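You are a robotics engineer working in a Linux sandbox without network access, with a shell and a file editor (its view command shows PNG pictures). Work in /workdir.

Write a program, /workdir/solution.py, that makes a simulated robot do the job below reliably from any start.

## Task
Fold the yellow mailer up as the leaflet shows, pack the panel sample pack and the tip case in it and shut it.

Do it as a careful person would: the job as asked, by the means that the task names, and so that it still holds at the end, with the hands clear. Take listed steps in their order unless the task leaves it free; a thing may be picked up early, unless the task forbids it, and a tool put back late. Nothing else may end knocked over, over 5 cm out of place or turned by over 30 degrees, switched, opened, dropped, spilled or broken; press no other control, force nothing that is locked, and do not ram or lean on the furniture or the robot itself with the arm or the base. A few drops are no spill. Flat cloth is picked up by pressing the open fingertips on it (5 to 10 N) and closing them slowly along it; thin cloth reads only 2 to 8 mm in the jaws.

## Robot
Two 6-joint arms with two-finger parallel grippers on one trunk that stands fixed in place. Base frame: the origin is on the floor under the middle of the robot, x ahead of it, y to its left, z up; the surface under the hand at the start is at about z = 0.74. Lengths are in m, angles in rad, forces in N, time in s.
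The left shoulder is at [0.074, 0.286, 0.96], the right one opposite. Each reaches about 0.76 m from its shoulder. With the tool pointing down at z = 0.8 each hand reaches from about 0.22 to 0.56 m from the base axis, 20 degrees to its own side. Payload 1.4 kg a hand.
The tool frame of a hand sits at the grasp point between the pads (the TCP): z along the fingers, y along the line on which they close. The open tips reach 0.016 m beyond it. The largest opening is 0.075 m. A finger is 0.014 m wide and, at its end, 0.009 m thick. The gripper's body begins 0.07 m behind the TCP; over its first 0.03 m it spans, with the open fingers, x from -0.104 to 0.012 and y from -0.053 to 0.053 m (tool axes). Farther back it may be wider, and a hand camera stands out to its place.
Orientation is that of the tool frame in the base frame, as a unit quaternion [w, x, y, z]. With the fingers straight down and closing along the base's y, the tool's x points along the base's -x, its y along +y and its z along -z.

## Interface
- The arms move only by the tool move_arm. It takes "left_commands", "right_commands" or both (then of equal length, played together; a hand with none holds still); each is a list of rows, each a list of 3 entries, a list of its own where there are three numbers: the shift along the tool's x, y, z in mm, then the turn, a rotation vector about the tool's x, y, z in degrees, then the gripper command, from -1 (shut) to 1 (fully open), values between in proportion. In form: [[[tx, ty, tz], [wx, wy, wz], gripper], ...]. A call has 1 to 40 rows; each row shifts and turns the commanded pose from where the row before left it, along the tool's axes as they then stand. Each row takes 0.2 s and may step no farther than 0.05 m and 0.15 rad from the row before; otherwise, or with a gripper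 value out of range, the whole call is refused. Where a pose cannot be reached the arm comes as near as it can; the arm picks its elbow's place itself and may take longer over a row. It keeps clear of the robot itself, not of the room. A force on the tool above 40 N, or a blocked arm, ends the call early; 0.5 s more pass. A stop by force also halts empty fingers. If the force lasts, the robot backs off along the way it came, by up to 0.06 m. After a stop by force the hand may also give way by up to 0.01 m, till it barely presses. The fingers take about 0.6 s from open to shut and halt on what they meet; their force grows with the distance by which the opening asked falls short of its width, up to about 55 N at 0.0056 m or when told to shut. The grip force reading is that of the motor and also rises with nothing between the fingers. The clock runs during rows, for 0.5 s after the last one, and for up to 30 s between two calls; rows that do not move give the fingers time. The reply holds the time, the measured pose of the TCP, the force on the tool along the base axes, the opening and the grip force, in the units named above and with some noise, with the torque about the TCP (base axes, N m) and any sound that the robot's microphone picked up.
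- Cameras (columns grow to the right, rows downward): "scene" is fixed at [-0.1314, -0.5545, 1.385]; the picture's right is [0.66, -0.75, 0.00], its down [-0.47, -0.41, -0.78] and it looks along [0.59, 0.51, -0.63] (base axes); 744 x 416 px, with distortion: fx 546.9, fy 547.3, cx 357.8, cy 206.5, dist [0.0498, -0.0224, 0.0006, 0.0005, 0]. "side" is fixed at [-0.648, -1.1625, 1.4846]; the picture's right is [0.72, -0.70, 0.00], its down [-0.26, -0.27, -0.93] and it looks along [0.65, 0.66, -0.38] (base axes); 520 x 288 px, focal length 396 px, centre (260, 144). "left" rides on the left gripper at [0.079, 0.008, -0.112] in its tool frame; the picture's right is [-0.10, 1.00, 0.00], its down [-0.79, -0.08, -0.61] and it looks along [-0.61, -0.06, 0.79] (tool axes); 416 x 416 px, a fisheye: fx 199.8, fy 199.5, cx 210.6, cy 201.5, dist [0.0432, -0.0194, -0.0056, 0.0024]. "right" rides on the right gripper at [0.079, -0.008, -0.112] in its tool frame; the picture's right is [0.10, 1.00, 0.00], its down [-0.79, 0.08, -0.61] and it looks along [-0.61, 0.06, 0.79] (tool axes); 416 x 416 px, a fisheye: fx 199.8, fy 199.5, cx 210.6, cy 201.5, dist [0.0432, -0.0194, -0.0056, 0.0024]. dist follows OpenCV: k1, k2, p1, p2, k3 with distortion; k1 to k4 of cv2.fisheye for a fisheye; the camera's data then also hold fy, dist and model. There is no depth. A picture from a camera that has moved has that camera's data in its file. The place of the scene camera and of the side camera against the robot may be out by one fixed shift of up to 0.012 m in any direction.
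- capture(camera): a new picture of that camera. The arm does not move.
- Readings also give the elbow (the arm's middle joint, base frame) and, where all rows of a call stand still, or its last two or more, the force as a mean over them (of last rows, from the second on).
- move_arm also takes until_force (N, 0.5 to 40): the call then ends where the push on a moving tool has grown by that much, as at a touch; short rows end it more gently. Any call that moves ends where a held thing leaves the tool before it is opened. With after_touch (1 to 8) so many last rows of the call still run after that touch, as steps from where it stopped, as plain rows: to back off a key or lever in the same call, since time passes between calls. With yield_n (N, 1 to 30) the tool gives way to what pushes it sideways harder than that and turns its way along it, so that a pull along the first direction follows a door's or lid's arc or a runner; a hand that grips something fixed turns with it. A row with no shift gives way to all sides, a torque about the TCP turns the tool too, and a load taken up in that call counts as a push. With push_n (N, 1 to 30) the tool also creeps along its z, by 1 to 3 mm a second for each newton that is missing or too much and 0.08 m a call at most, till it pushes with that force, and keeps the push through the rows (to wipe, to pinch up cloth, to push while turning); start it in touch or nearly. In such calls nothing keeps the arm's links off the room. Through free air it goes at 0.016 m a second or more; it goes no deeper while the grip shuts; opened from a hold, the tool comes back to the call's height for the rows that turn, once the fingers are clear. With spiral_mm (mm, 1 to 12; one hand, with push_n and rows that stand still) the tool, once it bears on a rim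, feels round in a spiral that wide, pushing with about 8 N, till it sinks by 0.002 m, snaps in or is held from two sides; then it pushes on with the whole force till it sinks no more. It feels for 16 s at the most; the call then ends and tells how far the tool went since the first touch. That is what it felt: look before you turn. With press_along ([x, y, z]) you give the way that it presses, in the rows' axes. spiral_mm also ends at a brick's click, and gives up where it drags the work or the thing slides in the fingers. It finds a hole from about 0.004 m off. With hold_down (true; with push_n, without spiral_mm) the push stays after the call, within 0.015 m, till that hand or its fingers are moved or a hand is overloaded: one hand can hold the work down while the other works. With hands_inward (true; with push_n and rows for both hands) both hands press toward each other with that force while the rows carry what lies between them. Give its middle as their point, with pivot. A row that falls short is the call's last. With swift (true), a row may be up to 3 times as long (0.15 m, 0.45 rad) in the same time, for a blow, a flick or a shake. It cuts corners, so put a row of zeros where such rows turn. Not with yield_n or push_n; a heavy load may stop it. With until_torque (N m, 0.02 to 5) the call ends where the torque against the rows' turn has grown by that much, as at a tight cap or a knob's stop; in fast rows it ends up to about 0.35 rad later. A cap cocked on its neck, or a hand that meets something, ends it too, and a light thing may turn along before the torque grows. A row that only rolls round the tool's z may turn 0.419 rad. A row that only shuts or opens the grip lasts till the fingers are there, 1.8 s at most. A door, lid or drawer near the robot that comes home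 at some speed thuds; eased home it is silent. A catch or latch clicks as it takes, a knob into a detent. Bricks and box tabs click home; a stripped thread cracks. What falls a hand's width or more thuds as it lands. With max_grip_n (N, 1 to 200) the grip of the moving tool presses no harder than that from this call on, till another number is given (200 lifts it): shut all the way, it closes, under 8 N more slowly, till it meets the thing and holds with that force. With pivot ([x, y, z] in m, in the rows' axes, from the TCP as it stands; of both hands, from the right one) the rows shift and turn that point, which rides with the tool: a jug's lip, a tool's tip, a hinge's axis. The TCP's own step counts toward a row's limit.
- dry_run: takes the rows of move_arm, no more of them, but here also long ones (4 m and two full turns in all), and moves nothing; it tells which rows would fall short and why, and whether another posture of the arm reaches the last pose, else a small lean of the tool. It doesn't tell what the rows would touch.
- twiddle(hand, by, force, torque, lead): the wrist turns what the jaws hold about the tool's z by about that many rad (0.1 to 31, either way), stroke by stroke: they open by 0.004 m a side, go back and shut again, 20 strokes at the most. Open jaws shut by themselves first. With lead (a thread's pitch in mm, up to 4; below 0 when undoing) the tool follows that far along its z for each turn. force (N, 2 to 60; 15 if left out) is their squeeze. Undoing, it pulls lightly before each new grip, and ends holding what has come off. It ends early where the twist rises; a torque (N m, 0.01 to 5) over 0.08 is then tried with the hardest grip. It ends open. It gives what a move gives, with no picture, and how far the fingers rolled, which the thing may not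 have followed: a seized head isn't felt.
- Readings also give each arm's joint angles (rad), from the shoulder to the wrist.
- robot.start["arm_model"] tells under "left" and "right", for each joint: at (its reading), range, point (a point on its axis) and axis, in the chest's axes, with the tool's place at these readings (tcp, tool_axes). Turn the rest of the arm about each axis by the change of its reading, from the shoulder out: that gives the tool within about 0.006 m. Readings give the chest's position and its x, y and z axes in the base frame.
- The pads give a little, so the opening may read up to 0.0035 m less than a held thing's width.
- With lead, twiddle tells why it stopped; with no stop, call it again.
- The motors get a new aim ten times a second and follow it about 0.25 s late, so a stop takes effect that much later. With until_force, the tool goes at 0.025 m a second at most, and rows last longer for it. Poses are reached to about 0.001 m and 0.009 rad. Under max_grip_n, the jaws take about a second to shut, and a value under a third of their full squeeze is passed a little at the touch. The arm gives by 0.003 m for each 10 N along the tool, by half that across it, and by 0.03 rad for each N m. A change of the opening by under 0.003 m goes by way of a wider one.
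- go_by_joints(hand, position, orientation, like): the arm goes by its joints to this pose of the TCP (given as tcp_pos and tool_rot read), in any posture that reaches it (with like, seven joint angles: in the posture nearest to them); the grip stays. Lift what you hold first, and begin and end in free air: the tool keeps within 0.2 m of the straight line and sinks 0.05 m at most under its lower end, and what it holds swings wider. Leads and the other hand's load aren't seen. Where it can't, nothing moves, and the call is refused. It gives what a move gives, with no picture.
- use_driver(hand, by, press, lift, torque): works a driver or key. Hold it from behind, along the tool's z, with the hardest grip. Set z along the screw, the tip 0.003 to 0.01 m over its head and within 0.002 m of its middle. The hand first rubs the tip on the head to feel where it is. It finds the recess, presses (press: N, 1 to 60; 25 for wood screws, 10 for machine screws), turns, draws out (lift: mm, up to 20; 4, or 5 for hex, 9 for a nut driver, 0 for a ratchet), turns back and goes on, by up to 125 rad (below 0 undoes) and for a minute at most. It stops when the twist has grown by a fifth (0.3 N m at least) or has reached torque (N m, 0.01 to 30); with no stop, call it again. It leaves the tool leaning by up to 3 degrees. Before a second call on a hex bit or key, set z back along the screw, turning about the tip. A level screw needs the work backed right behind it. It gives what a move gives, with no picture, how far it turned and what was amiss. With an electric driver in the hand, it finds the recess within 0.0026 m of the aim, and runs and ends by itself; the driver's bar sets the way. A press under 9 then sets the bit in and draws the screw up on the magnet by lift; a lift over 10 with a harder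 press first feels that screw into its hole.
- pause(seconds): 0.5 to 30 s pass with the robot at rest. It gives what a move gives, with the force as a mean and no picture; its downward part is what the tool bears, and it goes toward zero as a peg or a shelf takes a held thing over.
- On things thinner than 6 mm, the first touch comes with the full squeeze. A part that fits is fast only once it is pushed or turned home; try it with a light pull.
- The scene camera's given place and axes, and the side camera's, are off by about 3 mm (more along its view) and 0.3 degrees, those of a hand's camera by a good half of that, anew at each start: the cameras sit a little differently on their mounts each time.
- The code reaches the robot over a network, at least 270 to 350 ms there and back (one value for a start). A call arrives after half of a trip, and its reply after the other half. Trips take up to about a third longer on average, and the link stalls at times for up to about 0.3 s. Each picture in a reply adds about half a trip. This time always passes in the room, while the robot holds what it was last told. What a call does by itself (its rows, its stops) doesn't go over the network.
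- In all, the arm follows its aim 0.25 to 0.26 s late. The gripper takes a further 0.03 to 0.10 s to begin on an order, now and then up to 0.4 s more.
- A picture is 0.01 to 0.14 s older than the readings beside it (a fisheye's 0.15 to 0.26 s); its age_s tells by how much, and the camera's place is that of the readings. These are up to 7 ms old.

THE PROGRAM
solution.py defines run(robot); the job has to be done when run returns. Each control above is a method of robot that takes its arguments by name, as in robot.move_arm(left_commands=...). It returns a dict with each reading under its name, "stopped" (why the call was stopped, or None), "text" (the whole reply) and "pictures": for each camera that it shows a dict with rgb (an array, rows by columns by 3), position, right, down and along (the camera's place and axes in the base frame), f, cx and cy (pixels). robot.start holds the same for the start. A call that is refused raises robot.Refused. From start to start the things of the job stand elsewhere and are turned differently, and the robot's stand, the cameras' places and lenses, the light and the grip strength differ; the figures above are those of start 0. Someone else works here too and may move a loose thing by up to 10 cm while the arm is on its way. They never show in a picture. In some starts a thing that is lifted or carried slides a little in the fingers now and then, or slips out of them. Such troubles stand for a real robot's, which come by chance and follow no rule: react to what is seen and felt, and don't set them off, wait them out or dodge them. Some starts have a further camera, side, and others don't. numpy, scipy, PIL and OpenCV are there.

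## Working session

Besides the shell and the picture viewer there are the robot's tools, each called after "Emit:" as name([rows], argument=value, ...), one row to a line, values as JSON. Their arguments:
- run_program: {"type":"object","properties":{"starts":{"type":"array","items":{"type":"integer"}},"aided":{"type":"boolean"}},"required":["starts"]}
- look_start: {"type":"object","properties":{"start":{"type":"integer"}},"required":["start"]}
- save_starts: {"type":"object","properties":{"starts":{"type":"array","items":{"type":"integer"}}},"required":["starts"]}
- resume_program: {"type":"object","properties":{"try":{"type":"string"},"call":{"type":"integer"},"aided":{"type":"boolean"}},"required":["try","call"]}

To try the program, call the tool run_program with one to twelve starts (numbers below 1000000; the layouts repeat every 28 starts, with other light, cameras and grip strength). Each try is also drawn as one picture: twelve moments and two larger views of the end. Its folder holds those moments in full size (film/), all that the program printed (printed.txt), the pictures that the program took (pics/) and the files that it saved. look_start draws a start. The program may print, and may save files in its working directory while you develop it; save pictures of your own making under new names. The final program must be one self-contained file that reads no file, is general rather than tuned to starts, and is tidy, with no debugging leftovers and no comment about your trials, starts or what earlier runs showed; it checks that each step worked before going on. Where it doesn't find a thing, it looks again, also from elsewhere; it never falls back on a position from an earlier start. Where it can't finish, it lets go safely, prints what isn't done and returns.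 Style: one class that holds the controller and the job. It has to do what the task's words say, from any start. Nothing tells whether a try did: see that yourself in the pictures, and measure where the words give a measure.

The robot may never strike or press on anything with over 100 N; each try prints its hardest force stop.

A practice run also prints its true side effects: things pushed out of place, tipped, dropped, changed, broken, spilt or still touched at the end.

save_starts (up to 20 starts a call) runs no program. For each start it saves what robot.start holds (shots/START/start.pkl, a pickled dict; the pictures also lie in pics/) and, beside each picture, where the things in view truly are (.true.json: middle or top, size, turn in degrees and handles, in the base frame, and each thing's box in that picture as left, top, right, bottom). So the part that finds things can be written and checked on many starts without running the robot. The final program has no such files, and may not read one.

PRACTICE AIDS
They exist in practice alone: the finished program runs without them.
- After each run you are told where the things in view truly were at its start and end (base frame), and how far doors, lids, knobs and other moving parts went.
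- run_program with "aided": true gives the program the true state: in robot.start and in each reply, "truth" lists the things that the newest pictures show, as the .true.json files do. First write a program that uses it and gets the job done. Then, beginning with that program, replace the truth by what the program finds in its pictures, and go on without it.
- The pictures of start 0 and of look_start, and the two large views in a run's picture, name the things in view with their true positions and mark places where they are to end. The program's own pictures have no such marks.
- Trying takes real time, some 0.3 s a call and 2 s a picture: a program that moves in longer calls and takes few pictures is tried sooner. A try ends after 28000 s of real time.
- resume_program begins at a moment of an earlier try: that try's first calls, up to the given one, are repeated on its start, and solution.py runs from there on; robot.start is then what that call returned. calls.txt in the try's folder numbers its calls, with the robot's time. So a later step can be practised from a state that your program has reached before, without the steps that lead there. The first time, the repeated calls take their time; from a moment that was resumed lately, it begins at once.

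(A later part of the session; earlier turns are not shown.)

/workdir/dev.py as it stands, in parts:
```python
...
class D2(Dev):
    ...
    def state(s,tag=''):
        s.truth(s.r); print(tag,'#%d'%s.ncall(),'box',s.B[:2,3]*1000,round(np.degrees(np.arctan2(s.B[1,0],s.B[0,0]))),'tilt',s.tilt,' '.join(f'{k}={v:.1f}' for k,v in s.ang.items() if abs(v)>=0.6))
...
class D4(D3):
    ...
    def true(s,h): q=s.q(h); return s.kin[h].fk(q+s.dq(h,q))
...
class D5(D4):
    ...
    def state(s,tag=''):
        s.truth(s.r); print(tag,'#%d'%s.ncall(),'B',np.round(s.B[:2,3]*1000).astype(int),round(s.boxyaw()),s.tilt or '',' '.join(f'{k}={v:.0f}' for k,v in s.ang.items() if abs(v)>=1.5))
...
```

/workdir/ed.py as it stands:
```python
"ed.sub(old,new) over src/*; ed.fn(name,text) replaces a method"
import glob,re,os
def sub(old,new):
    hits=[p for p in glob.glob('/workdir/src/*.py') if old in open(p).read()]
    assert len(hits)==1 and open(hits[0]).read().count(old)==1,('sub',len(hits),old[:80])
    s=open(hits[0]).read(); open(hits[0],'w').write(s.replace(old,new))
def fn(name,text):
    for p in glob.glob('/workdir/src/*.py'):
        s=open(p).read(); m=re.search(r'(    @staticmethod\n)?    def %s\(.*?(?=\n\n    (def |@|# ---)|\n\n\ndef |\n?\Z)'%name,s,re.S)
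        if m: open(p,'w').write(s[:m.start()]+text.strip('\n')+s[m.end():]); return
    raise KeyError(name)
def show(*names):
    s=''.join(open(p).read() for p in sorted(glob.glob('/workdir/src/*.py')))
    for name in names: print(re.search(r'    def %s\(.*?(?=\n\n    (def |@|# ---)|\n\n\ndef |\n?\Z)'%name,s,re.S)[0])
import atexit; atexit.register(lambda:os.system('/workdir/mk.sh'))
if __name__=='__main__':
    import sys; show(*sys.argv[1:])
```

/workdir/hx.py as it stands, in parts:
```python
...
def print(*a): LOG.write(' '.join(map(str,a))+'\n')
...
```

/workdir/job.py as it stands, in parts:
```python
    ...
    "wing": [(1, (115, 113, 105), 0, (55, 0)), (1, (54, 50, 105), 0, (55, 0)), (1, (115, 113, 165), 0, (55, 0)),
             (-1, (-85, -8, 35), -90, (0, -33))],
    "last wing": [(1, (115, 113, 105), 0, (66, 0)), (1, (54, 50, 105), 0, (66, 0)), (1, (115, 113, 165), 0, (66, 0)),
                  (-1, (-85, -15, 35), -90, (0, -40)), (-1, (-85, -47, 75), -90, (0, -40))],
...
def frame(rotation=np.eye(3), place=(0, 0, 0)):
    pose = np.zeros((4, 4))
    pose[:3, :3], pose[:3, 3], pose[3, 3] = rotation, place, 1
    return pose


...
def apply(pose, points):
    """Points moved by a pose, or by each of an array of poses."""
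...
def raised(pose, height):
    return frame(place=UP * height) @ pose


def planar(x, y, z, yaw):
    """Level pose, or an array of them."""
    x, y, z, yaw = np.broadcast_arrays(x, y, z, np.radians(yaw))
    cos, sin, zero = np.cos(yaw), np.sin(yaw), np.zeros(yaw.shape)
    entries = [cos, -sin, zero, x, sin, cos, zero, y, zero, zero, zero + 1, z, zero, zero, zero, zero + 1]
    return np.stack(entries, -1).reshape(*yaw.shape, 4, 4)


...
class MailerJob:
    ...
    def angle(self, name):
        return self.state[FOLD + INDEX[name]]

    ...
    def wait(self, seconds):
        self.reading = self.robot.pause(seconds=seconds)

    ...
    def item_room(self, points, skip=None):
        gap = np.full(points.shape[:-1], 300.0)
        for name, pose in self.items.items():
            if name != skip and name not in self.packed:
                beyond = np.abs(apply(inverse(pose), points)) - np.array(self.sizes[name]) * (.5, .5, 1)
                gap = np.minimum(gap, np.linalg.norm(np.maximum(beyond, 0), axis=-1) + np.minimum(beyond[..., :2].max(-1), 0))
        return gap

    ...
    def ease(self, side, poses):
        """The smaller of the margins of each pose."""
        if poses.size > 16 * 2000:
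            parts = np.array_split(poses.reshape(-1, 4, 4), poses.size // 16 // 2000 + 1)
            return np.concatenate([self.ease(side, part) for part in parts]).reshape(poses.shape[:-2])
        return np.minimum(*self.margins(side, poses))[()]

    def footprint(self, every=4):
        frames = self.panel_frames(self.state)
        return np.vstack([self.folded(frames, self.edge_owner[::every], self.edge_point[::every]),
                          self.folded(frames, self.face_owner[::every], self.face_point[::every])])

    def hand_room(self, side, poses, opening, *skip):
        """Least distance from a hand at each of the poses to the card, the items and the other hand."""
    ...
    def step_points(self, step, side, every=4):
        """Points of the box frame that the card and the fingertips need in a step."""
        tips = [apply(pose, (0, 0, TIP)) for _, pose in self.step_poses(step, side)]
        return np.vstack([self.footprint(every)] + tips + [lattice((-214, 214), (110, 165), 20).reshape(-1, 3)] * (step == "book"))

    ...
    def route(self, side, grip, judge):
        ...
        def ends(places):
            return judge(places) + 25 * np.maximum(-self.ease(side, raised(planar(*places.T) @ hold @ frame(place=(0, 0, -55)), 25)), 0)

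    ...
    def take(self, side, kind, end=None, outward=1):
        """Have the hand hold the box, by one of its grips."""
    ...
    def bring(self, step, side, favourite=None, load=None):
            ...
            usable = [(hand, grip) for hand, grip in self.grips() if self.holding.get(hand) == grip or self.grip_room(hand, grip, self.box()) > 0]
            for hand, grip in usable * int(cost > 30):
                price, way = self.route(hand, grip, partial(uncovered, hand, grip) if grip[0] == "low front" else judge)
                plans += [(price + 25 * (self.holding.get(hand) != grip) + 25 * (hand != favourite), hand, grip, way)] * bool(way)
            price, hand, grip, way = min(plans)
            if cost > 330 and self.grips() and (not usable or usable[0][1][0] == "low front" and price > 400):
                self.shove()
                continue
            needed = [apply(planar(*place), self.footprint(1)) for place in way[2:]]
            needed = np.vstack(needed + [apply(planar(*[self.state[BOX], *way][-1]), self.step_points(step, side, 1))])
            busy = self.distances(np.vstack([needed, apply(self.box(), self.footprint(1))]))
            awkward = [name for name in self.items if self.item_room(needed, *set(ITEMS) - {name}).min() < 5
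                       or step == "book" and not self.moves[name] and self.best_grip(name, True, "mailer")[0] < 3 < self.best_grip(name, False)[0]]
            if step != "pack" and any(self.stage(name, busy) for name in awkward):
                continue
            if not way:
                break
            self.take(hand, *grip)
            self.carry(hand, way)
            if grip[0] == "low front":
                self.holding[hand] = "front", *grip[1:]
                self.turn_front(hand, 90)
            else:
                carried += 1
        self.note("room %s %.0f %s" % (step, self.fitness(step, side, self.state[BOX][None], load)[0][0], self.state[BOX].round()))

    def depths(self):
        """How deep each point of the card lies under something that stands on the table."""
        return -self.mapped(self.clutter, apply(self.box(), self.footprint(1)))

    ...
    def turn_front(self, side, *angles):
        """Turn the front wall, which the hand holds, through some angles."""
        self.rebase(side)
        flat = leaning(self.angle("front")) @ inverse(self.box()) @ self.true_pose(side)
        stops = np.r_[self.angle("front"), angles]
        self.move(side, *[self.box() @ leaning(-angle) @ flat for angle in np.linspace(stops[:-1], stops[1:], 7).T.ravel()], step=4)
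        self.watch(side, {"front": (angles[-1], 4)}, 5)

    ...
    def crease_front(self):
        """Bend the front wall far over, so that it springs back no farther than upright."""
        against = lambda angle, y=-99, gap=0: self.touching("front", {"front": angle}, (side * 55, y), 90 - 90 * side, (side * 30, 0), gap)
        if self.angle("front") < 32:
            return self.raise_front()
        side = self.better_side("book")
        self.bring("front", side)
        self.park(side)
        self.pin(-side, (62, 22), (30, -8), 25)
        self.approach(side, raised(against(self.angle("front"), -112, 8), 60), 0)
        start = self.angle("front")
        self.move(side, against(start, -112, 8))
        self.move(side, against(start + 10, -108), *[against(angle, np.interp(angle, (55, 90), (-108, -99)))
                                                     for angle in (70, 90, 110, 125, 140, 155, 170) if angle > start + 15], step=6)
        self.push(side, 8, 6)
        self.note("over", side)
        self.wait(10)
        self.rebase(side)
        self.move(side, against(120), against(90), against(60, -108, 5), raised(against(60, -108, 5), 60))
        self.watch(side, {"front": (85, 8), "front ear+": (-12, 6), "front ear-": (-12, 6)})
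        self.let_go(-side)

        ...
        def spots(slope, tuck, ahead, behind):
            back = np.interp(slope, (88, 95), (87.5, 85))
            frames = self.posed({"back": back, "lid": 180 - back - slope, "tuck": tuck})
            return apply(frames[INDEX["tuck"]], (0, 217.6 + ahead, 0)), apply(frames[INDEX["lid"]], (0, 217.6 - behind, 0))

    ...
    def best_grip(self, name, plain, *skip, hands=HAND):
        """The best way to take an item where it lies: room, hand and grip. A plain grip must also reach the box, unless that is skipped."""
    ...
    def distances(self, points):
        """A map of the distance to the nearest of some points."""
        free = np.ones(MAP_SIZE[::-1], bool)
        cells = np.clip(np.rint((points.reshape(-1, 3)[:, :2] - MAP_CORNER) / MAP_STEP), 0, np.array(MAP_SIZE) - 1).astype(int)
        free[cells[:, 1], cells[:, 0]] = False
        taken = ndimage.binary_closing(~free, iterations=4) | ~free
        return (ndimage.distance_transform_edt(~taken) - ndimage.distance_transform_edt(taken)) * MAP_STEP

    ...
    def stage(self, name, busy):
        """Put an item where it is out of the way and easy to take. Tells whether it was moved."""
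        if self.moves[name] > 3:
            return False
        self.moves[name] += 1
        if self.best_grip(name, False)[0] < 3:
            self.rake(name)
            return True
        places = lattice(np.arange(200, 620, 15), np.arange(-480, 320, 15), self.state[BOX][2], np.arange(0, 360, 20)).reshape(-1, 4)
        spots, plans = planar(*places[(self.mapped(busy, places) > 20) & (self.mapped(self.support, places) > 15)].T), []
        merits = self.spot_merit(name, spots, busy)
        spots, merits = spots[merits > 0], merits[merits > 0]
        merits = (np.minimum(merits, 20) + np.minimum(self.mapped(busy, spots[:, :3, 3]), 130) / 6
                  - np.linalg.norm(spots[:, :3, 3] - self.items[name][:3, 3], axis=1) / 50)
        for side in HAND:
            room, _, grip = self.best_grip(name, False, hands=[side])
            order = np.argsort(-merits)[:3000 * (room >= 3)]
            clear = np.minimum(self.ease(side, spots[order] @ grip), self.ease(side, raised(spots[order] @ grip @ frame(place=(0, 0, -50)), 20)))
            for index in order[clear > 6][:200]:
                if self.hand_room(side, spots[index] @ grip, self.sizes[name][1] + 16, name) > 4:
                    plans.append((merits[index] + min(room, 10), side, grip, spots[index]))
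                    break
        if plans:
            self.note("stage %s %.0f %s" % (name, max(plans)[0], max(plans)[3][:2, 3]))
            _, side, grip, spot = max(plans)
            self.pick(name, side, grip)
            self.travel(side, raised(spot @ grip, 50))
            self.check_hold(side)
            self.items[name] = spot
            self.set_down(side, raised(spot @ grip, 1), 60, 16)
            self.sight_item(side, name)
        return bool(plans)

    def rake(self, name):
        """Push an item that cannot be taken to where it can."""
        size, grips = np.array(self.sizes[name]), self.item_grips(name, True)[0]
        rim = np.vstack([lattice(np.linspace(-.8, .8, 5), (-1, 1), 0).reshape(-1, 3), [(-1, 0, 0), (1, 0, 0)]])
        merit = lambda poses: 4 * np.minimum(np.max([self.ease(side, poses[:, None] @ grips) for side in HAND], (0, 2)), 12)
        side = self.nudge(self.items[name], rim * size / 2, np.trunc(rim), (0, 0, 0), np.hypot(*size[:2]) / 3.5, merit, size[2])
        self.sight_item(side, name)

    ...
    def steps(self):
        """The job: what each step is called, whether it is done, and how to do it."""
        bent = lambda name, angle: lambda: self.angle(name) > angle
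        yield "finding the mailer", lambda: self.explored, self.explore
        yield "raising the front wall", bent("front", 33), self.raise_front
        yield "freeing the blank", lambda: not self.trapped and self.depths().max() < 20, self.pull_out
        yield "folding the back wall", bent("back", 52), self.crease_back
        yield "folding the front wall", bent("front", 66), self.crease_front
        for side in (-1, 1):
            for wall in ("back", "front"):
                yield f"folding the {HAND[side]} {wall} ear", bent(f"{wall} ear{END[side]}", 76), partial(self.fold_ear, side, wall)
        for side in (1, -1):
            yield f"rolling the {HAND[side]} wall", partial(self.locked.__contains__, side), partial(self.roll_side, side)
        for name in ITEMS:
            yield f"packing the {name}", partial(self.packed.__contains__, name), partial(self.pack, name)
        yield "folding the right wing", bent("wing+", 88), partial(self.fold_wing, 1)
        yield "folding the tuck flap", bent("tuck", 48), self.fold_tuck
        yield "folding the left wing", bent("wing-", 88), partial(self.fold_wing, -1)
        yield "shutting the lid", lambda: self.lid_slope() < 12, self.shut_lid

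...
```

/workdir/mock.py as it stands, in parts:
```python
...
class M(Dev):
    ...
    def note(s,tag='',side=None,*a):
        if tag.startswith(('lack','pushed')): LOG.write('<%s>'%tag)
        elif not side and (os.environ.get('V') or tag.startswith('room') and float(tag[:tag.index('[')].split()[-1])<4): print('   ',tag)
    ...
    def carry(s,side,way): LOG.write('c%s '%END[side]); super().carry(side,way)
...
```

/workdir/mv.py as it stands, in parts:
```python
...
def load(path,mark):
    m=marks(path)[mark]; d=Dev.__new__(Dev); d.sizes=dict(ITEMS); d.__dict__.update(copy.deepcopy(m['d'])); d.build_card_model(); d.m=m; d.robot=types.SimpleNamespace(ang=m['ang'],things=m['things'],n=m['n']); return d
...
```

```bash
cd /workdir && cat src/e_move.py; cat lg.sh tt.sh
```

```text
    # ------------------------------------------------------------------ moving

    def at(self, tip, facing, lean=(0, 0), across=0.0):
        """A hand's pose in the base frame, from its pose at the box."""
        return self.box() @ tool(tip, facing, lean, across)

    def posture(self, side, goal, margin=0.03):
        return self.solve(side, goal, self.postures(side, goal), margin)

    def aim(self, side, goal):
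        """The pose to command so that the hand truly comes to the goal."""
        joints = self.posture(side, goal, -.05)[0]
        command = goal
        for _ in range(2):
            actual = self.corrected(side, joints, self.weight_torques(side, joints), self.state)
            command = self.forward(side, joints) @ inverse(actual) @ goal
            joints = self.solve(side, command, joints, -.05)[0]
        return command

    def rebase(self, side):
        """Take the measured pose for the commanded one; right only while the hand is free."""
        self.command[side] = self.forward(side, self.joints(side))

    def play(self, side, path, slack=13, **options):
        """Run a list of (commanded pose, opening). Where a row ends a call for a harmless reason, the others follow."""
        hitches = 0
        while path:
            rows = []
            for pose, self.opening[side] in path[:40]:
                step, self.command[side] = inverse(self.command[side]) @ pose, pose
                rows.append([step[:3, 3].tolist(), np.degrees(turn_vector(step[:3, :3])).tolist(),
                             float(np.clip(self.opening[side] / 37.5 - 1, -1, 1))])
            self.reading = self.robot.move_arm(**{HAND[side] + "_commands": rows}, **options)
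            stopped, text, last = self.reading["stopped"], self.reading["text"], len(rows)
            self.clicks += text.count("click")
            short = re.search(r"row (\d+): .*?short by ([\d.]+) m and ([\d.]+) rad", text)
            if stopped or short:
                self.rebase(side)
                if stopped and ("left the tool" not in stopped or side in self.holding):
                    raise Mishap(stopped.split(";")[0])
                if short and (1000 * float(short[2]) > slack or 100 * float(short[3]) > slack or hitches > 15):
                    raise Mishap(f"the {HAND[side]} arm fell short")
                last, hitches = min(int((short or re.search(r"row (\d+)", stopped) or (0, last))[1]), last), hitches + 1
                path[last:last + 1] = [(pose, opening) for goal, opening in path[last:last + 1] for pose in steps_to(self.command[side], goal, 45)]
            self.opening[side], path = path[last - 1][1], path[last:]

    @staticmethod
    def apart(a, b):
        """How far (about mm) two poses lie from each other."""
        return np.linalg.norm(np.r_[a[:3, 3] - b[:3, 3], 100 * turn_vector(a[:3, :3].T @ b[:3, :3])])

    def line(self, side, goals, step=10.0, opening=None):
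        """Rows through the goals in straight lines. A goal may come with an opening of its own."""
        path, pose, width = [], self.command[side], self.opening[side] if opening is None else opening
        for goal in goals:
            goal, wanted = goal if isinstance(goal, tuple) else (goal, width)
            poses = steps_to(pose, self.aim(side, goal), step)
            path += zip(poses, np.linspace(width, wanted, len(poses) + 1)[1:])
            pose, width = poses[-1], wanted
        return path

    def move(self, side, *goals, step=10.0, opening=None, **options):
        self.play(side, self.line(side, goals, step, opening), **options)

    def stay(self, side, rows, opening=None, **options):
        self.play(side, [(self.command[side], self.opening[side] if opening is None else opening)] * rows, **options)

    def between(self, side, start, target):
        """Poses on the way from one posture to another by the joints, in steps that a row may take."""
        arm, count = self.arms[side], 1
        while True:
            poses = np.eye(4)
            for point, axis, angles in zip(arm["points"], arm["axes"], np.linspace(start - arm["zero"], target - arm["zero"], count + 1).T):
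                turns = np.tile(np.eye(4), (count + 1, 1, 1))
                turns[:, :3, :3] = Rotation.from_rotvec(np.outer(angles, axis)).as_matrix()
                poses = poses @ frame(place=point) @ turns @ frame(place=-point)
            poses = poses @ arm["hand"]
            steps = np.linalg.inv(poses[:-1]) @ poses[1:]
            longest = max(np.linalg.norm(steps[:, :3, 3], axis=1).max() / 36, Rotation.from_matrix(steps[:, :3, :3]).magnitude().max() / .13)
            if longest <= 1:
                return poses[1:]
            count = int(count * longest) + 1

    def drawn_in(self, side, pose, least=0):
        """A pose moved toward the arm's foot, till the arm is not nearly straight. There its force readings run wild."""
        inward = (self.arms[side]["points"][0] - apply(pose, (0, 0, -200))) * (1, 1, 0)
        poses = np.array([frame(place=inward * shift / np.linalg.norm(inward)) @ pose for shift in range(least, 260, 15)])
        return poses[np.argmax(self.linkage(side, poses)[0][:, 2] > .7)]

    def draw_in(self, side):
        """Bend an arm that is nearly straight, a row at a time."""
        for _ in range(5):
            self.rebase(side)
            if self.linkage(side, self.command[side])[0][2] < .5:
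                with contextlib.suppress(Mishap):
                    self.play(side, [(steps_to(self.command[side], self.drawn_in(side, self.command[side], 45), 48)[0], self.opening[side])])

    def relaxed(self, side, pose):
        """A pose leaned a little about the fingertips, if that gives the arm the room that it lacks."""
        if self.ease(side, pose) > 6:
            return pose
        leans, tip = lattice(*[np.arange(-16, 17, 4)] * 2, 0).reshape(-1, 3), frame(place=apply(pose, (0, 0, TIP)))
        poses = np.array([tip @ frame(turn(np.radians(lean))) @ inverse(tip) @ pose for lean in leans])
        lost = np.minimum(self.hand_room(side, poses, 40) - min(self.hand_room(side, pose, 40), 15), 0)
        return poses[np.argmax(np.minimum(self.ease(side, poses), 8) + lost - np.linalg.norm(leans, axis=1) / 4)]

    def travel(self, side, goal, opening=None, come_what_may=False):
        """Go to a pose through free air, by the shortest way over a few stations that keeps clear of everything."""
        if self.explored and not come_what_may and self.ease(side, goal) < -25:
            raise Mishap(f"the {HAND[side]} arm has no room")
        self.rebase(side)
        ends, opening = np.array([self.true_pose(side), goal]), self.opening[side] if opening is None else opening

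        def margins(poses):
            own, room = self.margins(side, poses)
            return np.stack([own, np.minimum(room + 12, self.hand_room(side, poses, max(opening, self.opening[side])))], -1)

        def lack(poses):
            poses = poses @ inverse(self.command[side]) @ ends[0]
            away = np.linalg.norm(apply(poses, (0, 0, -60))[:, None] - apply(ends, (0, 0, -60)), axis=-1)[..., None]
            wanted = np.minimum((at_ends - (4, 3) + away * (.1, .2)).min(1), (0, 28))
            return max(0, (wanted - margins(poses)).max())

        stations = [self.perch(side)]
        for end in ends:
            lifted = [raised(end, max(30, self.state[BOX][2] + height - end[2, 3])) for height in (130, 200, 270)]
            stations += [self.drawn_in(side, pose) for pose in [end @ frame(place=(0, 0, -60)), *lifted]] + [self.drawn_in(side, lifted[2], 120)]
        joints = np.vstack([self.joints(side), self.posture(side, self.aim(side, goal))[0],
                            np.clip(self.postures(side, np.array(stations)), *(self.arms[side]["range"] + (.1, -.1)).T)])
        costs, at_ends, legs = np.linalg.norm((joints[:, None] - joints) * (350, 350, 300, 200, 200, 80), axis=-1) + 40, margins(ends), {}
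        while True:
            before, way = shortest_path(costs, indices=0, return_predecessors=True)[1], [1]
            while way[0]:
                way.insert(0, before[way[0]])
            way = list(zip(way, way[1:]))
            if all(leg in legs for leg in way):
                break
            for leg in set(way) - set(legs):
                poses = self.between(side, *joints[list(leg)])
                legs[leg] = poses, lack(poses)
                costs[leg] += 25 * legs[leg][1] + 2 * legs[leg][1] ** 2
        self.note("lack %.0f" % max(legs[leg][1] for leg in way)) if max(legs[leg][1] for leg in way) > 10 else 0
        if self.explored and not come_what_may and max(legs[leg][1] for leg in way) > 32:
            raise Mishap(f"the {HAND[side]} hand finds no free way")
        self.play(side, [(pose, opening) for leg in way for pose in (*legs[leg][0], legs[leg][0][-1])], slack=45)

    def perch(self, side):
        """Where a hand waits: drawn in, and as far to its own side as the walls allow once they are known."""
        if not self.walls and side < 0:
            return self.arms[side]["hand"]
        bearings = -side * np.arange(15, -51, -5) if self.walls else np.array([-15])
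        poses = planar(*self.arms[side]["points"][0, :2], 0, bearings) @ tool((190, 0, 1050), 180, (-30, 0))
        return poses[np.argmax(np.minimum(self.ease(side, poses), 22))]

    def park(self, side):
        self.let_go(side)
        if self.apart(self.true_pose(side), self.perch(side)) > 30:
            self.travel(side, self.perch(side), come_what_may=True)

    def rise(self, side, height):
        """Straight up, till the fingertips are that high over the table."""
        self.rebase(side)
        self.move(side, self.relaxed(side, raised(self.true_pose(side), max(0.0, height - self.where(side)[2]))), step=20, slack=30)

    def settle(self, side, goal, tolerance=1.0):
        """In free air, correct what the soft joints have left over."""
        for _ in range(3):
            self.rebase(side)
            if np.linalg.norm(apply(self.true_pose(side), (0, 0, TIP)) - apply(goal, (0, 0, TIP))) < tolerance:
                break
            self.move(side, goal)
        self.rebase(side)

    def wait(self, seconds):
        self.reading = self.robot.pause(seconds=seconds)

    def width(self, side):
        return self.reading[HAND[side] + "_gripper_width"] * 1000

    def push(self, side, rows, force, **options):
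        """Stand still and press straight down."""
        self.stay(side, rows, push_n=force, press_along=self.downward(side), **options)

    def downward(self, side):
        return (-self.true_pose(side)[2, :3]).tolist()

    def touch_down(self, side, force):
        """From just above the card, come down on it softly and then press, harder by steps while the joints' friction allows."""
        self.push(side, 7, 4)
        pushed = 4
        while pushed < force and self.strain(side) < 23:
            pushed = min(pushed + 7, force)
            self.push(side, 3, pushed)
        return pushed

    def strain(self, side):
        return np.linalg.norm(self.reading[HAND[side] + "_ft_force"])

    def press_down(self, side, force=12):
        """Press down, and keep pressing while the other hand works."""
        self.push(side, 2, self.touch_down(side, force), hold_down=True)

    def follow(self, side, goal, tolerance, most, carrier=lambda: np.eye(4)):
        """Against a load, lead the soft arm to a goal, which may ride on something that gives way. Tells by how much it is missed."""
        pose, opening = goal if isinstance(goal, tuple) else (goal, self.opening[side])
        for _ in range(4):
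            self.move(side, (frame(place=self.lead[side]) @ carrier() @ pose, opening), step=6)
            missing = apply(carrier() @ pose, (0, 0, TIP)) - apply(self.true_pose(side), (0, 0, TIP))
            lead = self.lead[side] + missing * (1, 1, .6)
            self.lead[side] = lead * min(1, most / np.linalg.norm(lead))
            if np.linalg.norm(missing) < tolerance:
                break
        return np.linalg.norm(missing)

    def set_box(self, pose):
        self.state[BOX] += (*(pose[:2, 3] - self.state[BOX][:2]), 0, wrap(heading(pose) - self.state[BOX][3]))
#!/bin/bash
# lg.sh RUNDIR [from [to]] : a run's log
d=/workdir/runs/$1; [ -d $d ] || d=$(ls -d $d* | tail -1); f=$d/log.txt
sed -n "/== ${2:-[a-z]}/,/== ${3:-zzz} /p" $f | grep -v "^!! Not" | grep -v "${X:-zzzz}" | sed 's/ dB-\?0,-\?0,-\?0//; s/ (the readings[^{]*/ /; s/stopped in row/row/; s/the force on the tool passed its limit at/force/; s/; the commanded pose[^{]*/ /; s/ (1 is at the shoulder)//; s/ wrong0.00//; s/ cpu [0-9]* wall/ w/; s/^!! While [^:]*:/!!/' | grep -v "^ end #[0-9]* *$" | cut -c1-${W:-125}
#!/bin/bash
# tt.sh UNTIL layouts.. : mock runs on two cores
export MALLOC_TRIM_THRESHOLD_=1000000000 MALLOC_MMAP_THRESHOLD_=1000000000 OPENBLAS_NUM_THREADS=1
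u=$1; shift; n=$(( ($#+1)/2 ))
if [ $# -gt 0 ]; then timeout 550 python3 t2.py $u ${@:1:$n} > /tmp/a.out 2>&1 &
timeout 550 python3 t2.py $u ${@:$((n+1))} > /tmp/b.out 2>&1; wait; fi
cat /tmp/a.out /tmp/b.out | grep -v "^While\|^Not done" | sed 's/!! Not done.*//; s/ fm:0.*//; s/While [^:]*://' | tr -d '\n' | sed "s/LAYOUT/\nL/g; s/  */ /g; s/\.\.*/./g; s/\['[^]]*\]//g; s/approach.travel/app/g; s/, /,/g" | cut -c1-${W:-600}; echo
```

```bash
cd /workdir && ls runs | tail -14; ls runs/091_start3 runs/091_start3/film; W=170 ./lg.sh 091_start3 | head -70; cat shots/3/pics/*scene.true.json 2>/dev/null | head -c 300; cat mont.py
```

```text
090_start4
090_start9
091_start1
091_start10
091_start11
091_start14
091_start17
091_start21
091_start22
091_start24
091_start26
091_start3
091_start4
091_start6
runs/091_start3:
calls.txt
film
film.png
log.txt
marks.pkl
pics
printed.txt
shots.pkl
solution.py

runs/091_start3/film:
00_0s.png
01_53s.png
02_108s.png
03_162s.png
04_202s.png
05_252s.png
06_305s.png
07_392s.png
08_514s.png
09_585s.png
10_688s.png
11_745s.png
== fm call 0 t 0 w 1
gauge [ 9.1  5.1 -0.9  0.9] box [ 350.9 -340.1  740.9 -141.9] {'sample pack': array([441.4, -28.6]), 'tip case': array([625.8, -71.7])}
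== rfw call 37 t 89 w 217
  STOP#47 row 1 (right hand): force 40 N {raise_front/lever_front [-35, -84, 1] bend1.94 own71 room160 arm408}
!! row 1 (right hand): force 40 N 
== rfw2 call 53 t 144 w 284
shut w53.9 g6 #63 37,-114,0 ln-1,-2 F-3,-6,21 
roll w1.7 g0 #66 31,-78,16 ln0,43 F1,-1,0 dB-1,-5,-1 F=13
lifted w21.3 g0 #69 31,-69,76 ln1,44 F0,0,-3 dB-1,-5,-1 
== rfw3 call 70 t 181 w 327
shut w56.2 g6 #78 36,-115,-1 ln-1,-3 F-1,0,19 
roll w49.4 g10 #81 35,-96,41 ln-2,44 F0,7,15 F=60
lifted w70.0 g0 #84 31,-70,75 ln1,44 F0,0,-2 F=31
== rfw4 call 85 t 206 w 363
shut w47.9 g5 #93 35,-107,-1 ln-1,-3 F-1,-1,17 F=34
roll w32.2 g5 #96 36,-81,27 ln-2,42 F-2,7,15 F=96
lifted w52.1 g0 #99 32,-65,75 ln1,43 F0,1,-2 F=53
== fb call 100 t 231 w 401
astride w3.4 g1 #106 -61,-57,17 ln0,1 F-3,-1,0 dB1,-3,-1 tilt4 F=87 B=3
front w2.4 g59 #110 -61,-56,19 ln0,1 F1,-1,0 dB0,-3,-1 tilt4 
   see#117 watch [(1007, 0.001)] F91/83 [ 0. -8.  0.]
placed w2.4 g59 #117 -58,-53,18 ln0,-2 F1,2,2 dB5,7,0 tilt4 F=83 fe+=4
astride w3.2 g2 #126 -62,-57,17 ln0,1 F0,-3,1 dB2,-2,0 tilt2 F=89 fe+=1
front w2.3 g59 #130 -62,-57,16 ln0,1 F0,5,0 dB3,-2,0 
  STOP#135 row 21 (right hand): force 46 N {pull_out/follow [-8, 294, 9] bend1.80 own86 room36 arm136}
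!! row 21 (right hand): force 46 N 
   see#137 watch wrong0.01  F81/75 tuck-27/1 
== fb2 call 144 t 328 w 545
astride w3.9 g2 #150 -61,-56,17 ln0,1 F-3,-1,-1 dB1,-2,-0 tilt4 F=86
front w2.6 g59 #154 -61,-56,19 ln0,0 F-3,1,-1 dB1,-2,-0 tilt4 
   see#159 watch [(1000, 0.002)] F90/83 [-1. -8.  1.]
placed w2.3 g59 #159 -56,-53,19 ln0,-2 F1,2,2 dB5,5,1 tilt5 F=83 fe+=5
astride w3.1 g1 #169 -63,-60,17 ln1,1 F0,-6,1 dB2,-5,-0 tilt3 F=88 fe+=-1
front w2.3 g59 #173 -63,-59,19 ln0,1 F-1,-5,1 dB1,-4,-0 tilt3 
  STOP#180 row 19 (right hand): force 42 N {pull_out/follow [-5, 279, 10] bend1.84 own88 room40 arm128}
!! row 19 (right hand): force 42 N 
   see#182 watch wrong0.01  tuck-26/1 
== fb3 call 190 t 429 w 700
astride w3.0 g1 #196 -61,-56,18 ln0,0 F1,-3,2 dB1,-3,-0 tilt3 
front w2.1 g59 #200 -62,-56,19 ln0,0 F-2,-1,0 dB2,-2,-0 tilt3 
   see#205 watch [(993, 0.001)] F90/84 [-0. -7.  1.]
placed w2.1 g59 #205 -58,-53,21 ln0,-2 F2,2,2 dB5,5,1 tilt3 F=84 fe+=1
astride w2.9 g2 #215 -63,-59,19 ln0,1 F0,-3,1 dB1,-4,-0 tilt2 F=89
front w2.8 g35 #219 -63,-59,18 ln0,1 F1,3,0 dB1,-4,-0 tilt2 
  STOP#224 row 20 (right hand): force 46 N {pull_out/follow [-1, 285, 11] bend1.79 own85 room37 arm131}
!! row 20 (right hand): force 46 N 
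   see#226 watch wrong0.01  F82/75 tuck-25/1 
== fb4 call 234 t 522 w 798
astride w7.7 g6 #240 -63,-54,18 ln0,1 F-3,-1,0 dB-0,-1,-0 tilt3 F=85
front w2.5 g58 #244 -63,-54,18 ln0,1 F-2,0,1 dB-0,-1,-0 tilt4 F=87
   see#249 watch [(1004, 0.0)] F91/83 fe+1/8 [ 2. -7.  1.]
placed w2.5 g59 #249 -59,-53,19 ln0,-2 F0,4,2 dB3,6,1 tilt4 F=83 fe+=8
   see#252 watch  fe+1/8 
astride w2.9 g4 #259 -64,-59,18 ln1,2 F0,-4,2 dB1,-4,-0 tilt2 F=90 fe+=1
front w2.3 g58 #263 -63,-59,19 ln1,2 F0,0,1 dB1,-4,-0 B=0
   see#264 watch wrong0.01  F84/91 
  STOP#267 row 19 (right hand): force 44 N {pull_out/follow [1, 279, 9] bend1.80 own86 room37 arm124}
!! row 19 (right hand): force 44 N 
   see#269 watch wrong0.02  tuck-24/0 
== fb5 call 277 t 619 w 902
astride w2.8 g7 #283 -61,-56,18 ln0,1 F2,-3,1 dB1,-3,0 tilt3 F=87 B=3
front w2.5 g59 #287 -62,-56,19 ln0,0 F-2,1,0 dB1,-3,0 tilt3 
   see#292 watch  F90/83 fe+1/18 
placed w2.5 g59 #292 -59,-53,20 ln0,-3 F2,3,1 dB3,5,0 tilt4 F=83 fe+=18
   see#295 watch  fe+1/22 
   see#298 watch  fe+1/24 
astride w2.8 g7 #302 -64,-56,18 ln0,1 F3,3,0 dB1,-3,-1 F=90 fe+=11 B=0
front w2.3 g59 #306 -64,-57,18 ln0,1 F3,5,1 dB1,-3,-1 tilt2 
   see#307 watch wrong0.01  fe+1/11 
  STOP#311 row 18 (right hand): force 46 N {pull_out/follow [2, 270, 9] bend1.87 own90 room45 arm117}
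{"time_s": 0.0, "things": [{"name": "yellow mailer", "centre": [0.36, -0.335, 0.742], "size": [0.176, 0.108, 0.003], "yaw": -141.0, "tilt": 1, "foot_top_z": [0.74, 0.745], "box": [304, 248, 386, 324]}, {"name": "panel sample pack", "centre": [0.449, -0.022, 0.749], "size": [0.066, 0.044, 0.018], "ya"montage of a run's pictures: mont.py RUN n1 n2 .. (call numbers); scene pictures are cropped round the box"
import sys,glob,json,cv2,numpy as np
d=sorted(glob.glob(f'/workdir/runs/{sys.argv[1]}*'),key=len)[0]; fs=sorted(glob.glob(d+'/pics/*.png')); T=[]
fs=[f for f in fs if not f.split('/')[-1].startswith('000')]; cs=[int(l.split()[0]) for l in open(d+'/calls.txt') if 'capture' in l]; N=dict(zip(fs,cs))
for a in sys.argv[2:]:
    f=glob.glob(d+f'/film/{a[1:]}*')[0] if a[0]=='f' else min(N,key=lambda f:abs(N[f]-int(a)))
    im=cv2.imread(f)
    if im.shape[1]>im.shape[0]:
        y=(np.minimum(im[...,2],im[...,1]).astype(int)-im[...,0]>50); y[:,int(.62*im.shape[1]):]=0; r,c=np.nonzero(y); S=int(im.shape[0]*.62)
        r0=int(np.clip(np.median(r)-S*.58,0,im.shape[0]-S)); c0=int(np.clip(np.median(c)-S/2,0,im.shape[1]-S)); im=im[r0:r0+S,c0:c0+S]
    im=cv2.resize(im,(340,340),interpolation=cv2.INTER_CUBIC); cv2.putText(im,str(N.get(f,a))+f.split('/')[-1][3:9],(4,14),0,.5,(0,0,255),1); T.append(im)
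n=min(4,len(T)); T+=[0*T[0]]*(-len(T)%n)
cv2.imwrite('/workdir/v/m.png',np.vstack([np.hstack(T[i:i+n]) for i in range(0,len(T),n)]))
```

View /workdir/runs/091_start3/film.png

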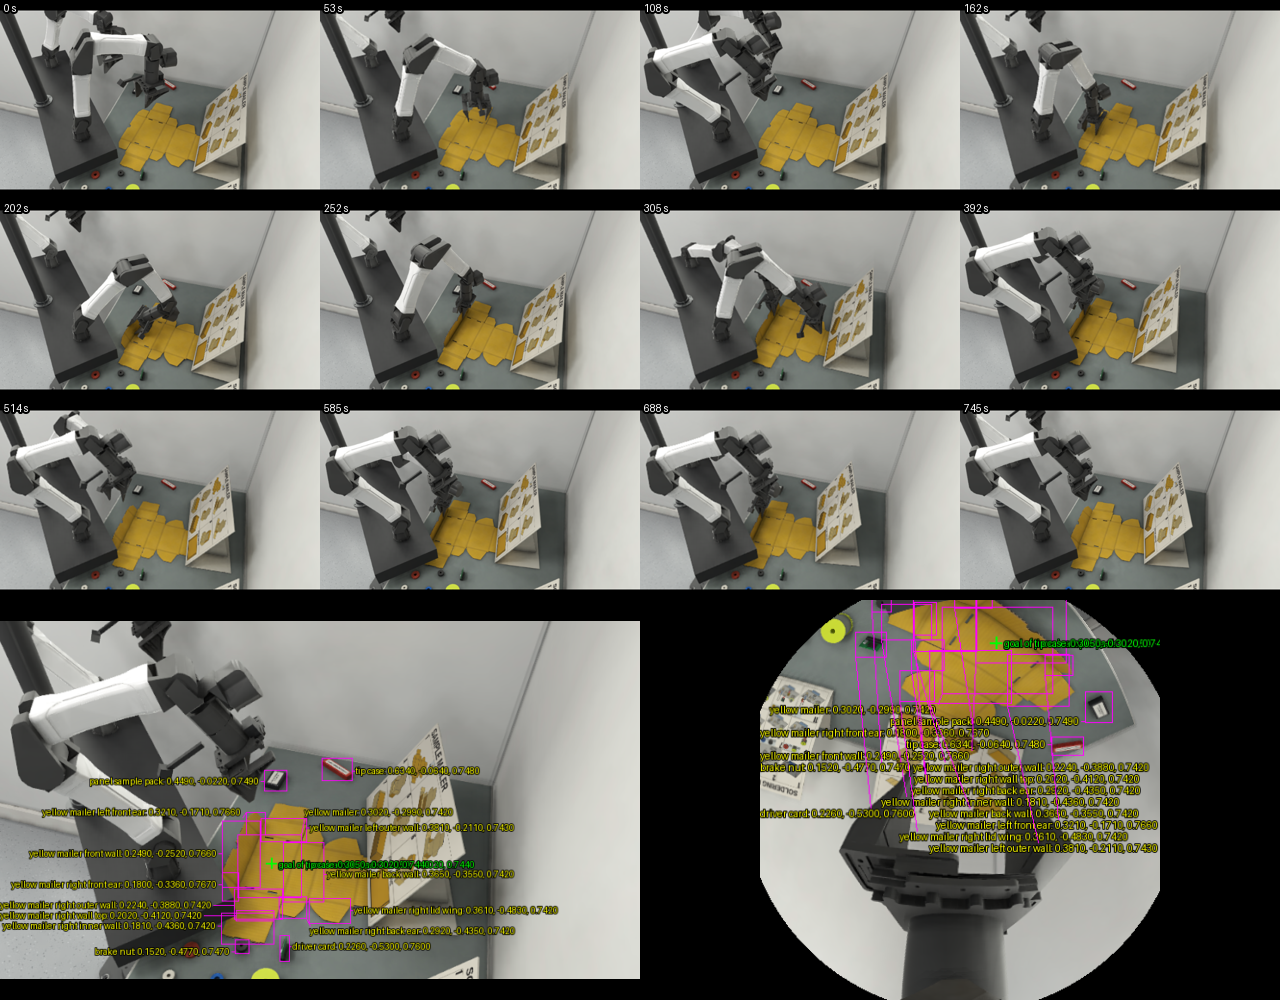

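```bash
cd /workdir && python3 -c "
import json,glob
for k in (3,4,15,5):
    for f in sorted(glob.glob(f'shots/{k}/pics/*.true.json'))[:4]:
        for t in json.load(open(f))['things']:
            if 'leaf' in t['name'] or t['name']=='yellow mailer': print(k,f[-22:],{a:b for a,b in t.items()})
" | cut -c1-260 | sort -u -k1,1 -k3,5; cat leaf.pkl | head -c 0
```

```text
15 ics/000_left.true.json {'name': 'leaflet', 'centre': [0.448, -0.468, 0.873], 'size': [0.42, 0.193, 0.265], 'yaw': -133.0, 'tilt': 0, 'foot_top_z': [0.74, 1.007], 'box': [-18, 137, 134, 368]}
15 ics/000_left.true.json {'name': 'yellow mailer', 'centre': [0.276, -0.243, 0.743], 'size': [0.176, 0.108, 0.003], 'yaw': 175.0, 'tilt': 1, 'foot_top_z': [0.74, 0.746], 'box': [36, 88, 126, 190]}
3 ics/000_left.true.json {'name': 'yellow mailer', 'centre': [0.36, -0.335, 0.742], 'size': [0.176, 0.108, 0.003], 'yaw': -141.0, 'tilt': 1, 'foot_top_z': [0.74, 0.745], 'box': [32, 133, 106, 218]}
4 ics/000_left.true.json {'name': 'yellow mailer', 'centre': [0.41, -0.002, 0.744], 'size': [0.176, 0.108, 0.003], 'yaw': -107.0, 'tilt': 1, 'foot_top_z': [0.74, 0.748], 'box': [48, 152, 128, 209]}
5 ics/000_left.true.json {'name': 'yellow mailer', 'centre': [0.462, -0.11, 0.741], 'size': [0.176, 0.108, 0.003], 'yaw': -165.0, 'tilt': 0, 'foot_top_z': [0.74, 0.743], 'box': [84, 159, 146, 225]}
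```

```bash
cd /workdir && cat > e_.py <<'EOF'
from ed import *
sub('''        yield "folding the front wall", bent("front", 66), self.crease_front
''','''        yield "folding the front wall", lambda: self.angle("front") > (66 if self.tried["front crease"] else 78), self.crease_front
''')
sub('''        self.note("over", side)
        self.wait(10)
''','''        self.note("over", side)
        self.wait(10)
        self.tried["front crease"] += 1
''')
sub('''        if self.moves[name] > 3:
            return False
        self.moves[name] += 1
        if self.best_grip(name, False)[0] < 3:
            self.rake(name)
''','''        if self.moves[name] > 4:
            return False
        if self.best_grip(name, False)[0] < 3:
            self.moves[name] += 1
            self.rake(name)
''')
sub('''                if self.hand_room(side, spots[index] @ grip, self.sizes[name][1] + 16, name) > 4:
''','''                down, opening = spots[index] @ grip, self.sizes[name][1] + 16
                over = np.array([down, raised(down, 50), down @ frame(place=(0, 0, -60)), raised(down, 110)])
                if self.hand_room(side, down, opening, name) > 4 and self.hand_room(side, over, opening, *ITEMS).min() > 22:
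''')
sub('''            _, side, grip, spot = max(plans)
''','''            _, side, grip, spot = max(plans)
            self.moves[name] += 1
''')
sub('''            needed = [apply(planar(*place), self.footprint(1)) for place in way[2:]]
            needed = np.vstack(needed + [apply(planar(*[self.state[BOX], *way][-1]), self.step_points(step, side, 1))])
            busy = self.distances(np.vstack([needed, apply(self.box(), self.footprint(1))]))
            awkward = [name for name in self.items if self.item_room(needed, *set(ITEMS) - {name}).min() < 5
                       or step == "book" and not self.moves[name] and self.best_grip(name, True, "mailer")[0] < 3 < self.best_grip(name, False)[0]]
            if step != "pack" and any(self.stage(name, busy) for name in awkward):
                continue
            if not way:
                break
            self.take(hand, *grip)
            self.carry(hand, way)
            if grip[0] == "low front":
                self.holding[hand] = "front", *grip[1:]
                self.turn_front(hand, 90)
            else:
                carried += 1
''','''            free = way if step == "pack" else self.clear_way(step, side, way)
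            if free is None:
                continue
            if not way:
                break
            self.take(hand, *grip)
            self.carry(hand, free)
            if grip[0] != "low front":
                carried += len(free) == len(way)
            elif len(free) == len(way):
                self.holding[hand] = "front", *grip[1:]
                self.turn_front(hand, 90)
''')
sub('''    def depths(self):
''','''    def clear_way(self, step, side, way):
        """Put aside an item that lies in the box's way or in a step's, or else give that part of the way which is free."""
        card = self.footprint(1)
        for count in [len(way)] + [len(way) // share for share in (2, 4) if len(way) >= 2 * share]:
            needed = [apply(planar(*place), card) for place in way[2:count]]
            last = self.step_points(step, side, 1) if count == len(way) else card
            needed = np.vstack(needed + [apply(planar(*[self.state[BOX], *way][count]), last)])
            busy = self.distances(np.vstack([needed, apply(self.box(), card)]))
            blocking = [name for name in self.items if self.item_room(needed, *set(ITEMS) - {name}).min() < 5]
            awkward = [name for name in self.items if step == "book" and not self.moves[name] and name not in blocking
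                       and self.best_grip(name, True, "mailer")[0] < 3 < self.best_grip(name, False)[0]]
            if any(self.stage(name, busy) for name in blocking + awkward):
                return None
            if not blocking:
                return way[:count]
        return way

    def depths(self):
''')
sub('''25 * np.maximum(-self.ease(side, raised(planar(*places.T) @ hold @ frame(place=(0, 0, -55)), 25)), 0)''',
    '''25 * np.maximum(4 - self.ease(side, raised(planar(*places.T) @ hold @ frame(place=(0, 0, -55)), 25)), 0)''')
sub('''             (-1, (-85, -8, 35), -90, (0, -33))],
    "last wing"''','''             (-1, (-85, -8, 35), -90, (0, -33)), (-1, (-85, -35, 77), -90, (0, -33))],
    "last wing"''')
EOF
python3 e_.py; cat lay.py | head -50; cat src.txt | tr '\n' ' '; cat t2.py; cat mock.py | head -70
```

```text
from mv import *
SRC={0:('082','ct'),2:('082','ct'),3:('082','ct'),19:('082','ct'),23:('082','ct'),**{k:('083','ct') for k in (1,5,9,12,13,24)},**{k:('084','end') for k in (4,8,10,11,14,15,16,17,18,20,21,22)}}
SRC.update({k:('085','rfw') for k in (0,1,2,4,9,19,21,23,24)})
SRC.update({k:('089','rfw') for k in (0,1,2,3,4,5,8,9,13,19,21,23)})
try: SRC.update(eval(open('/workdir/src.txt').read()))
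except FileNotFoundError: pass
def fix(d,k):
    if SRC[k][0]<'090':
        cells=d.cells(); own=ndimage.binary_dilation(d.panel_at(apply(inverse(d.box()),cells))>=0,iterations=4)
        m=~d.unbitten((d.clutter<0)&~((cells[...,0]<235)&(np.abs(cells[...,1])<460)),own); d.clutter=(ndimage.distance_transform_edt(m)-ndimage.distance_transform_edt(~m))*MAP_STEP
        d.walls=[(n,o+26*(n[1]>.5)) for n,o in d.walls]
    d.tried=Counter(); d.setbacks=[]; d.last_seen={}; return d
def lay(k,cls=Dev):
    f=open(f'/workdir/runs/{SRC[k][0][:3]}_start{SRC[k][2] if len(SRC[k])>2 else k}/marks.pkl','rb'); m={}
    while SRC[k][1] not in m: m=pickle.load(f)
    m=m[SRC[k][1]]; d=cls.__new__(cls); d.__dict__.update(dict(locked=set(),moves=dict.fromkeys(ITEMS,0),clicks=0,holding={},packed=set(),explored=True,sizes=dict(ITEMS))); d.__dict__.update(m['d'])
    d.clutter=d.clutter.astype(float); d.support=d.support.astype(float); d.build_card_model(); return fix(d,k)
if __name__=='__main__':
    T=[]
    for k in sorted(SRC):
        d=lay(k); im=draw(d)[60:,100:-20]; im=np.ascontiguousarray(im); cv2.putText(im,str(k),(5,20),0,.7,(255,255,255),2); T.append(cv2.resize(im,None,fx=.72,fy=.72,interpolation=cv2.INTER_AREA))
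    tile(T,5)
{k:('090','rfw') for k in (1,26,3,4,23,21,9,12,17,22,24)} from mock import *
from lay import lay
from mv import draw,tile
for k in map(int,sys.argv[2:]):
    d=lay(k,M); d.robot=Mock(d); d.hist=[]
    print('\nLAYOUT',k); d.go(None,sys.argv[1],tries=6)
    pickle.dump(d.hist,open(f'/tmp/hist{k}.pkl','wb'))
"dry run of the whole job with perfect moves: mock.py RUNDIR MARK [start] [until]"
from hx import *
from dg import why
class Mock:
    def __init__(s,d): s.d=d; s.n=0; s.things={}; s.ang={}; s.pose={k:d.forward(k,d.joints(k)) for k in HAND}
    def move_arm(s,left_commands=None,right_commands=None,**kw):
        d=s.d; side=-1 if left_commands else 1; r=dict(d.reading); r['stopped']=None; r['text']='click'; r={k:v for k,v in r.items() if 'reach' not in k}; s.n+=1; worst=0
        q=d.joints(side); s.pose[side]=d.command[side]
        rows=left_commands or right_commands
        for t,w,g in rows:
            assert np.linalg.norm(t)<=50 and np.radians(np.linalg.norm(w))<=.15,(t,w)
        P=[d.command[side]]
        for t,w,g in rows[:0:-1]: P.append(P[-1]@inverse(frame(turn(np.radians(w)),t)))
        e=d.ease(side,np.array([d.corrected(side,q,d.weight_torques(side,q),d.state) for q in d.postures(side,np.array(P[::2]))])); by=[f.name for f in traceback.extract_stack()[-7:-2] if f.name not in('move','play','act','achieve','take','stay','push')]
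        if e.min()<(-6 if 'travel' not in by else -25) and (by,round(e.min()/4))!=getattr(s,'said',0): s.said=by,round(e.min()/4); q=d.postures(side,P[::2][e.argmin()]); print(' [%d %s %s@%s]'%(side,'/'.join(by[-2:]),why(d,side,d.corrected(side,q,d.weight_torques(side,q),d.state)),apply(inverse(d.box())@P[::2][e.argmin()],(0,0,TIP)).round().astype(int).tolist()))
        q,miss=d.posture(side,d.command[side],0)
        if miss>2: r['text']+='row %d: x short by %.3f m and 0 rad'%(len(rows),miss/1000); print('  short',side,round(miss),traceback.extract_stack()[-4].name,why(d,side,d.command[side]))
        full=np.array(r[HAND[side]+'_joint angles'],float); full[JOINTS]=q; r[HAND[side]+'_joint angles']=full
        st=[f for f in traceback.extract_stack()]; names=[f.name for f in st]
        h=d.holding.get(side,(None,))[0]; w=2.7
        if h=='wall' or 'grip_astride' in names and d.locked: w=9
        if 'lever_front' in names: w=55
        if 'fold_wing' in names and h is None and 'take' not in names: w=5
        if 'pick' in names: w=ITEMS[s.item][1]
        if h in ITEMS: w=ITEMS[h][1]
        r[HAND[side]+'_gripper_width']=max(d.opening[side],w)/1000; return r
    def pause(s,seconds): return s.d.reading
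class M(Dev):
    def look(s,side,t=()): return 0
    def overlook(s,first=1): [s.let_go(k) for k in HAND]; r=[round(s.vantage(k,215,(0,45,-45))[1]) for k in HAND]; max(r)<0 and print('overlook',r)
    def lever_front(s,*a): super().lever_front(*a); s.state[FOLD+1]+=6
    def sight_item(s,side,name): return 0
    def pick(s,name,*a): s.robot.item=name; super().pick(name,*a)
    def nudge(s,pose,points,normals,middle,gyration,worth,height=0):
        side=super().nudge(pose,points,normals,middle,gyration,worth,height)
        tip=apply(inverse(pose)@s.true_pose(side),(0,0,TIP)); i=np.linalg.norm((points-46*normals-tip)[:,:2],axis=1).argmin()
        push,arm=-48*normals[i],points[i]-middle; spin=np.cross(arm,push)[2]/(gyration**2+arm@arm); end=pose@planar(*(points[i]+push),np.degrees(spin))@planar(*-points[i],0)
        print('    nudge',side,'item' if height else 'box',points[i][:2].round(),round(worth(pose[None])[0]),round(worth(end[None])[0]))
        if height: s.items[[k for k,v in s.items.items() if v is pose][0]]=end
        else: s.set_box(end)
        return side
    def note(s,tag='',side=None,*a):
        if tag.startswith(('lack','pushed')): LOG.write('<%s>'%tag)
        elif not side and (os.environ.get('V') or tag.startswith('room') and float(tag[:tag.index('[')].split()[-1])<4): print('   ',tag)
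    hist=[]
    def mark(s,n):
        LOG.write(n+' ' if n[-1].isdigit() or os.environ.get('V') else '.')
        if n in ('rfw','fbw','ffw','flfe','frfe','rlw','ptc','psp','ftf','flw','sl','end'): s.hist.append((s.state.copy(),dict(s.items)))
    def tell(s,*a): pass
    def save(s): pass
    def carry(s,side,way): LOG.write('c%s '%END[side]); super().carry(side,way)
if __name__=='__main__':
    m=pickle.load(open(f'runs/{sys.argv[1]}/marks.pkl','rb'))[sys.argv[2]]; d=M.__new__(M); d.__dict__.update(dict(locked=set(),moves=dict.fromkeys(ITEMS,0),clicks=0,holding={},packed=set(),explored=True,sizes=dict(ITEMS))); d.__dict__.update(m['d']); d.build_card_model(); d.robot=Mock(d)
    d.go(*sys.argv[3:])
    from mv import draw,tile
    T=[]
    for st,it in d.hist: d.state,d.items=st,it; T.append(draw(d))
    tile(T[:12],4)
```

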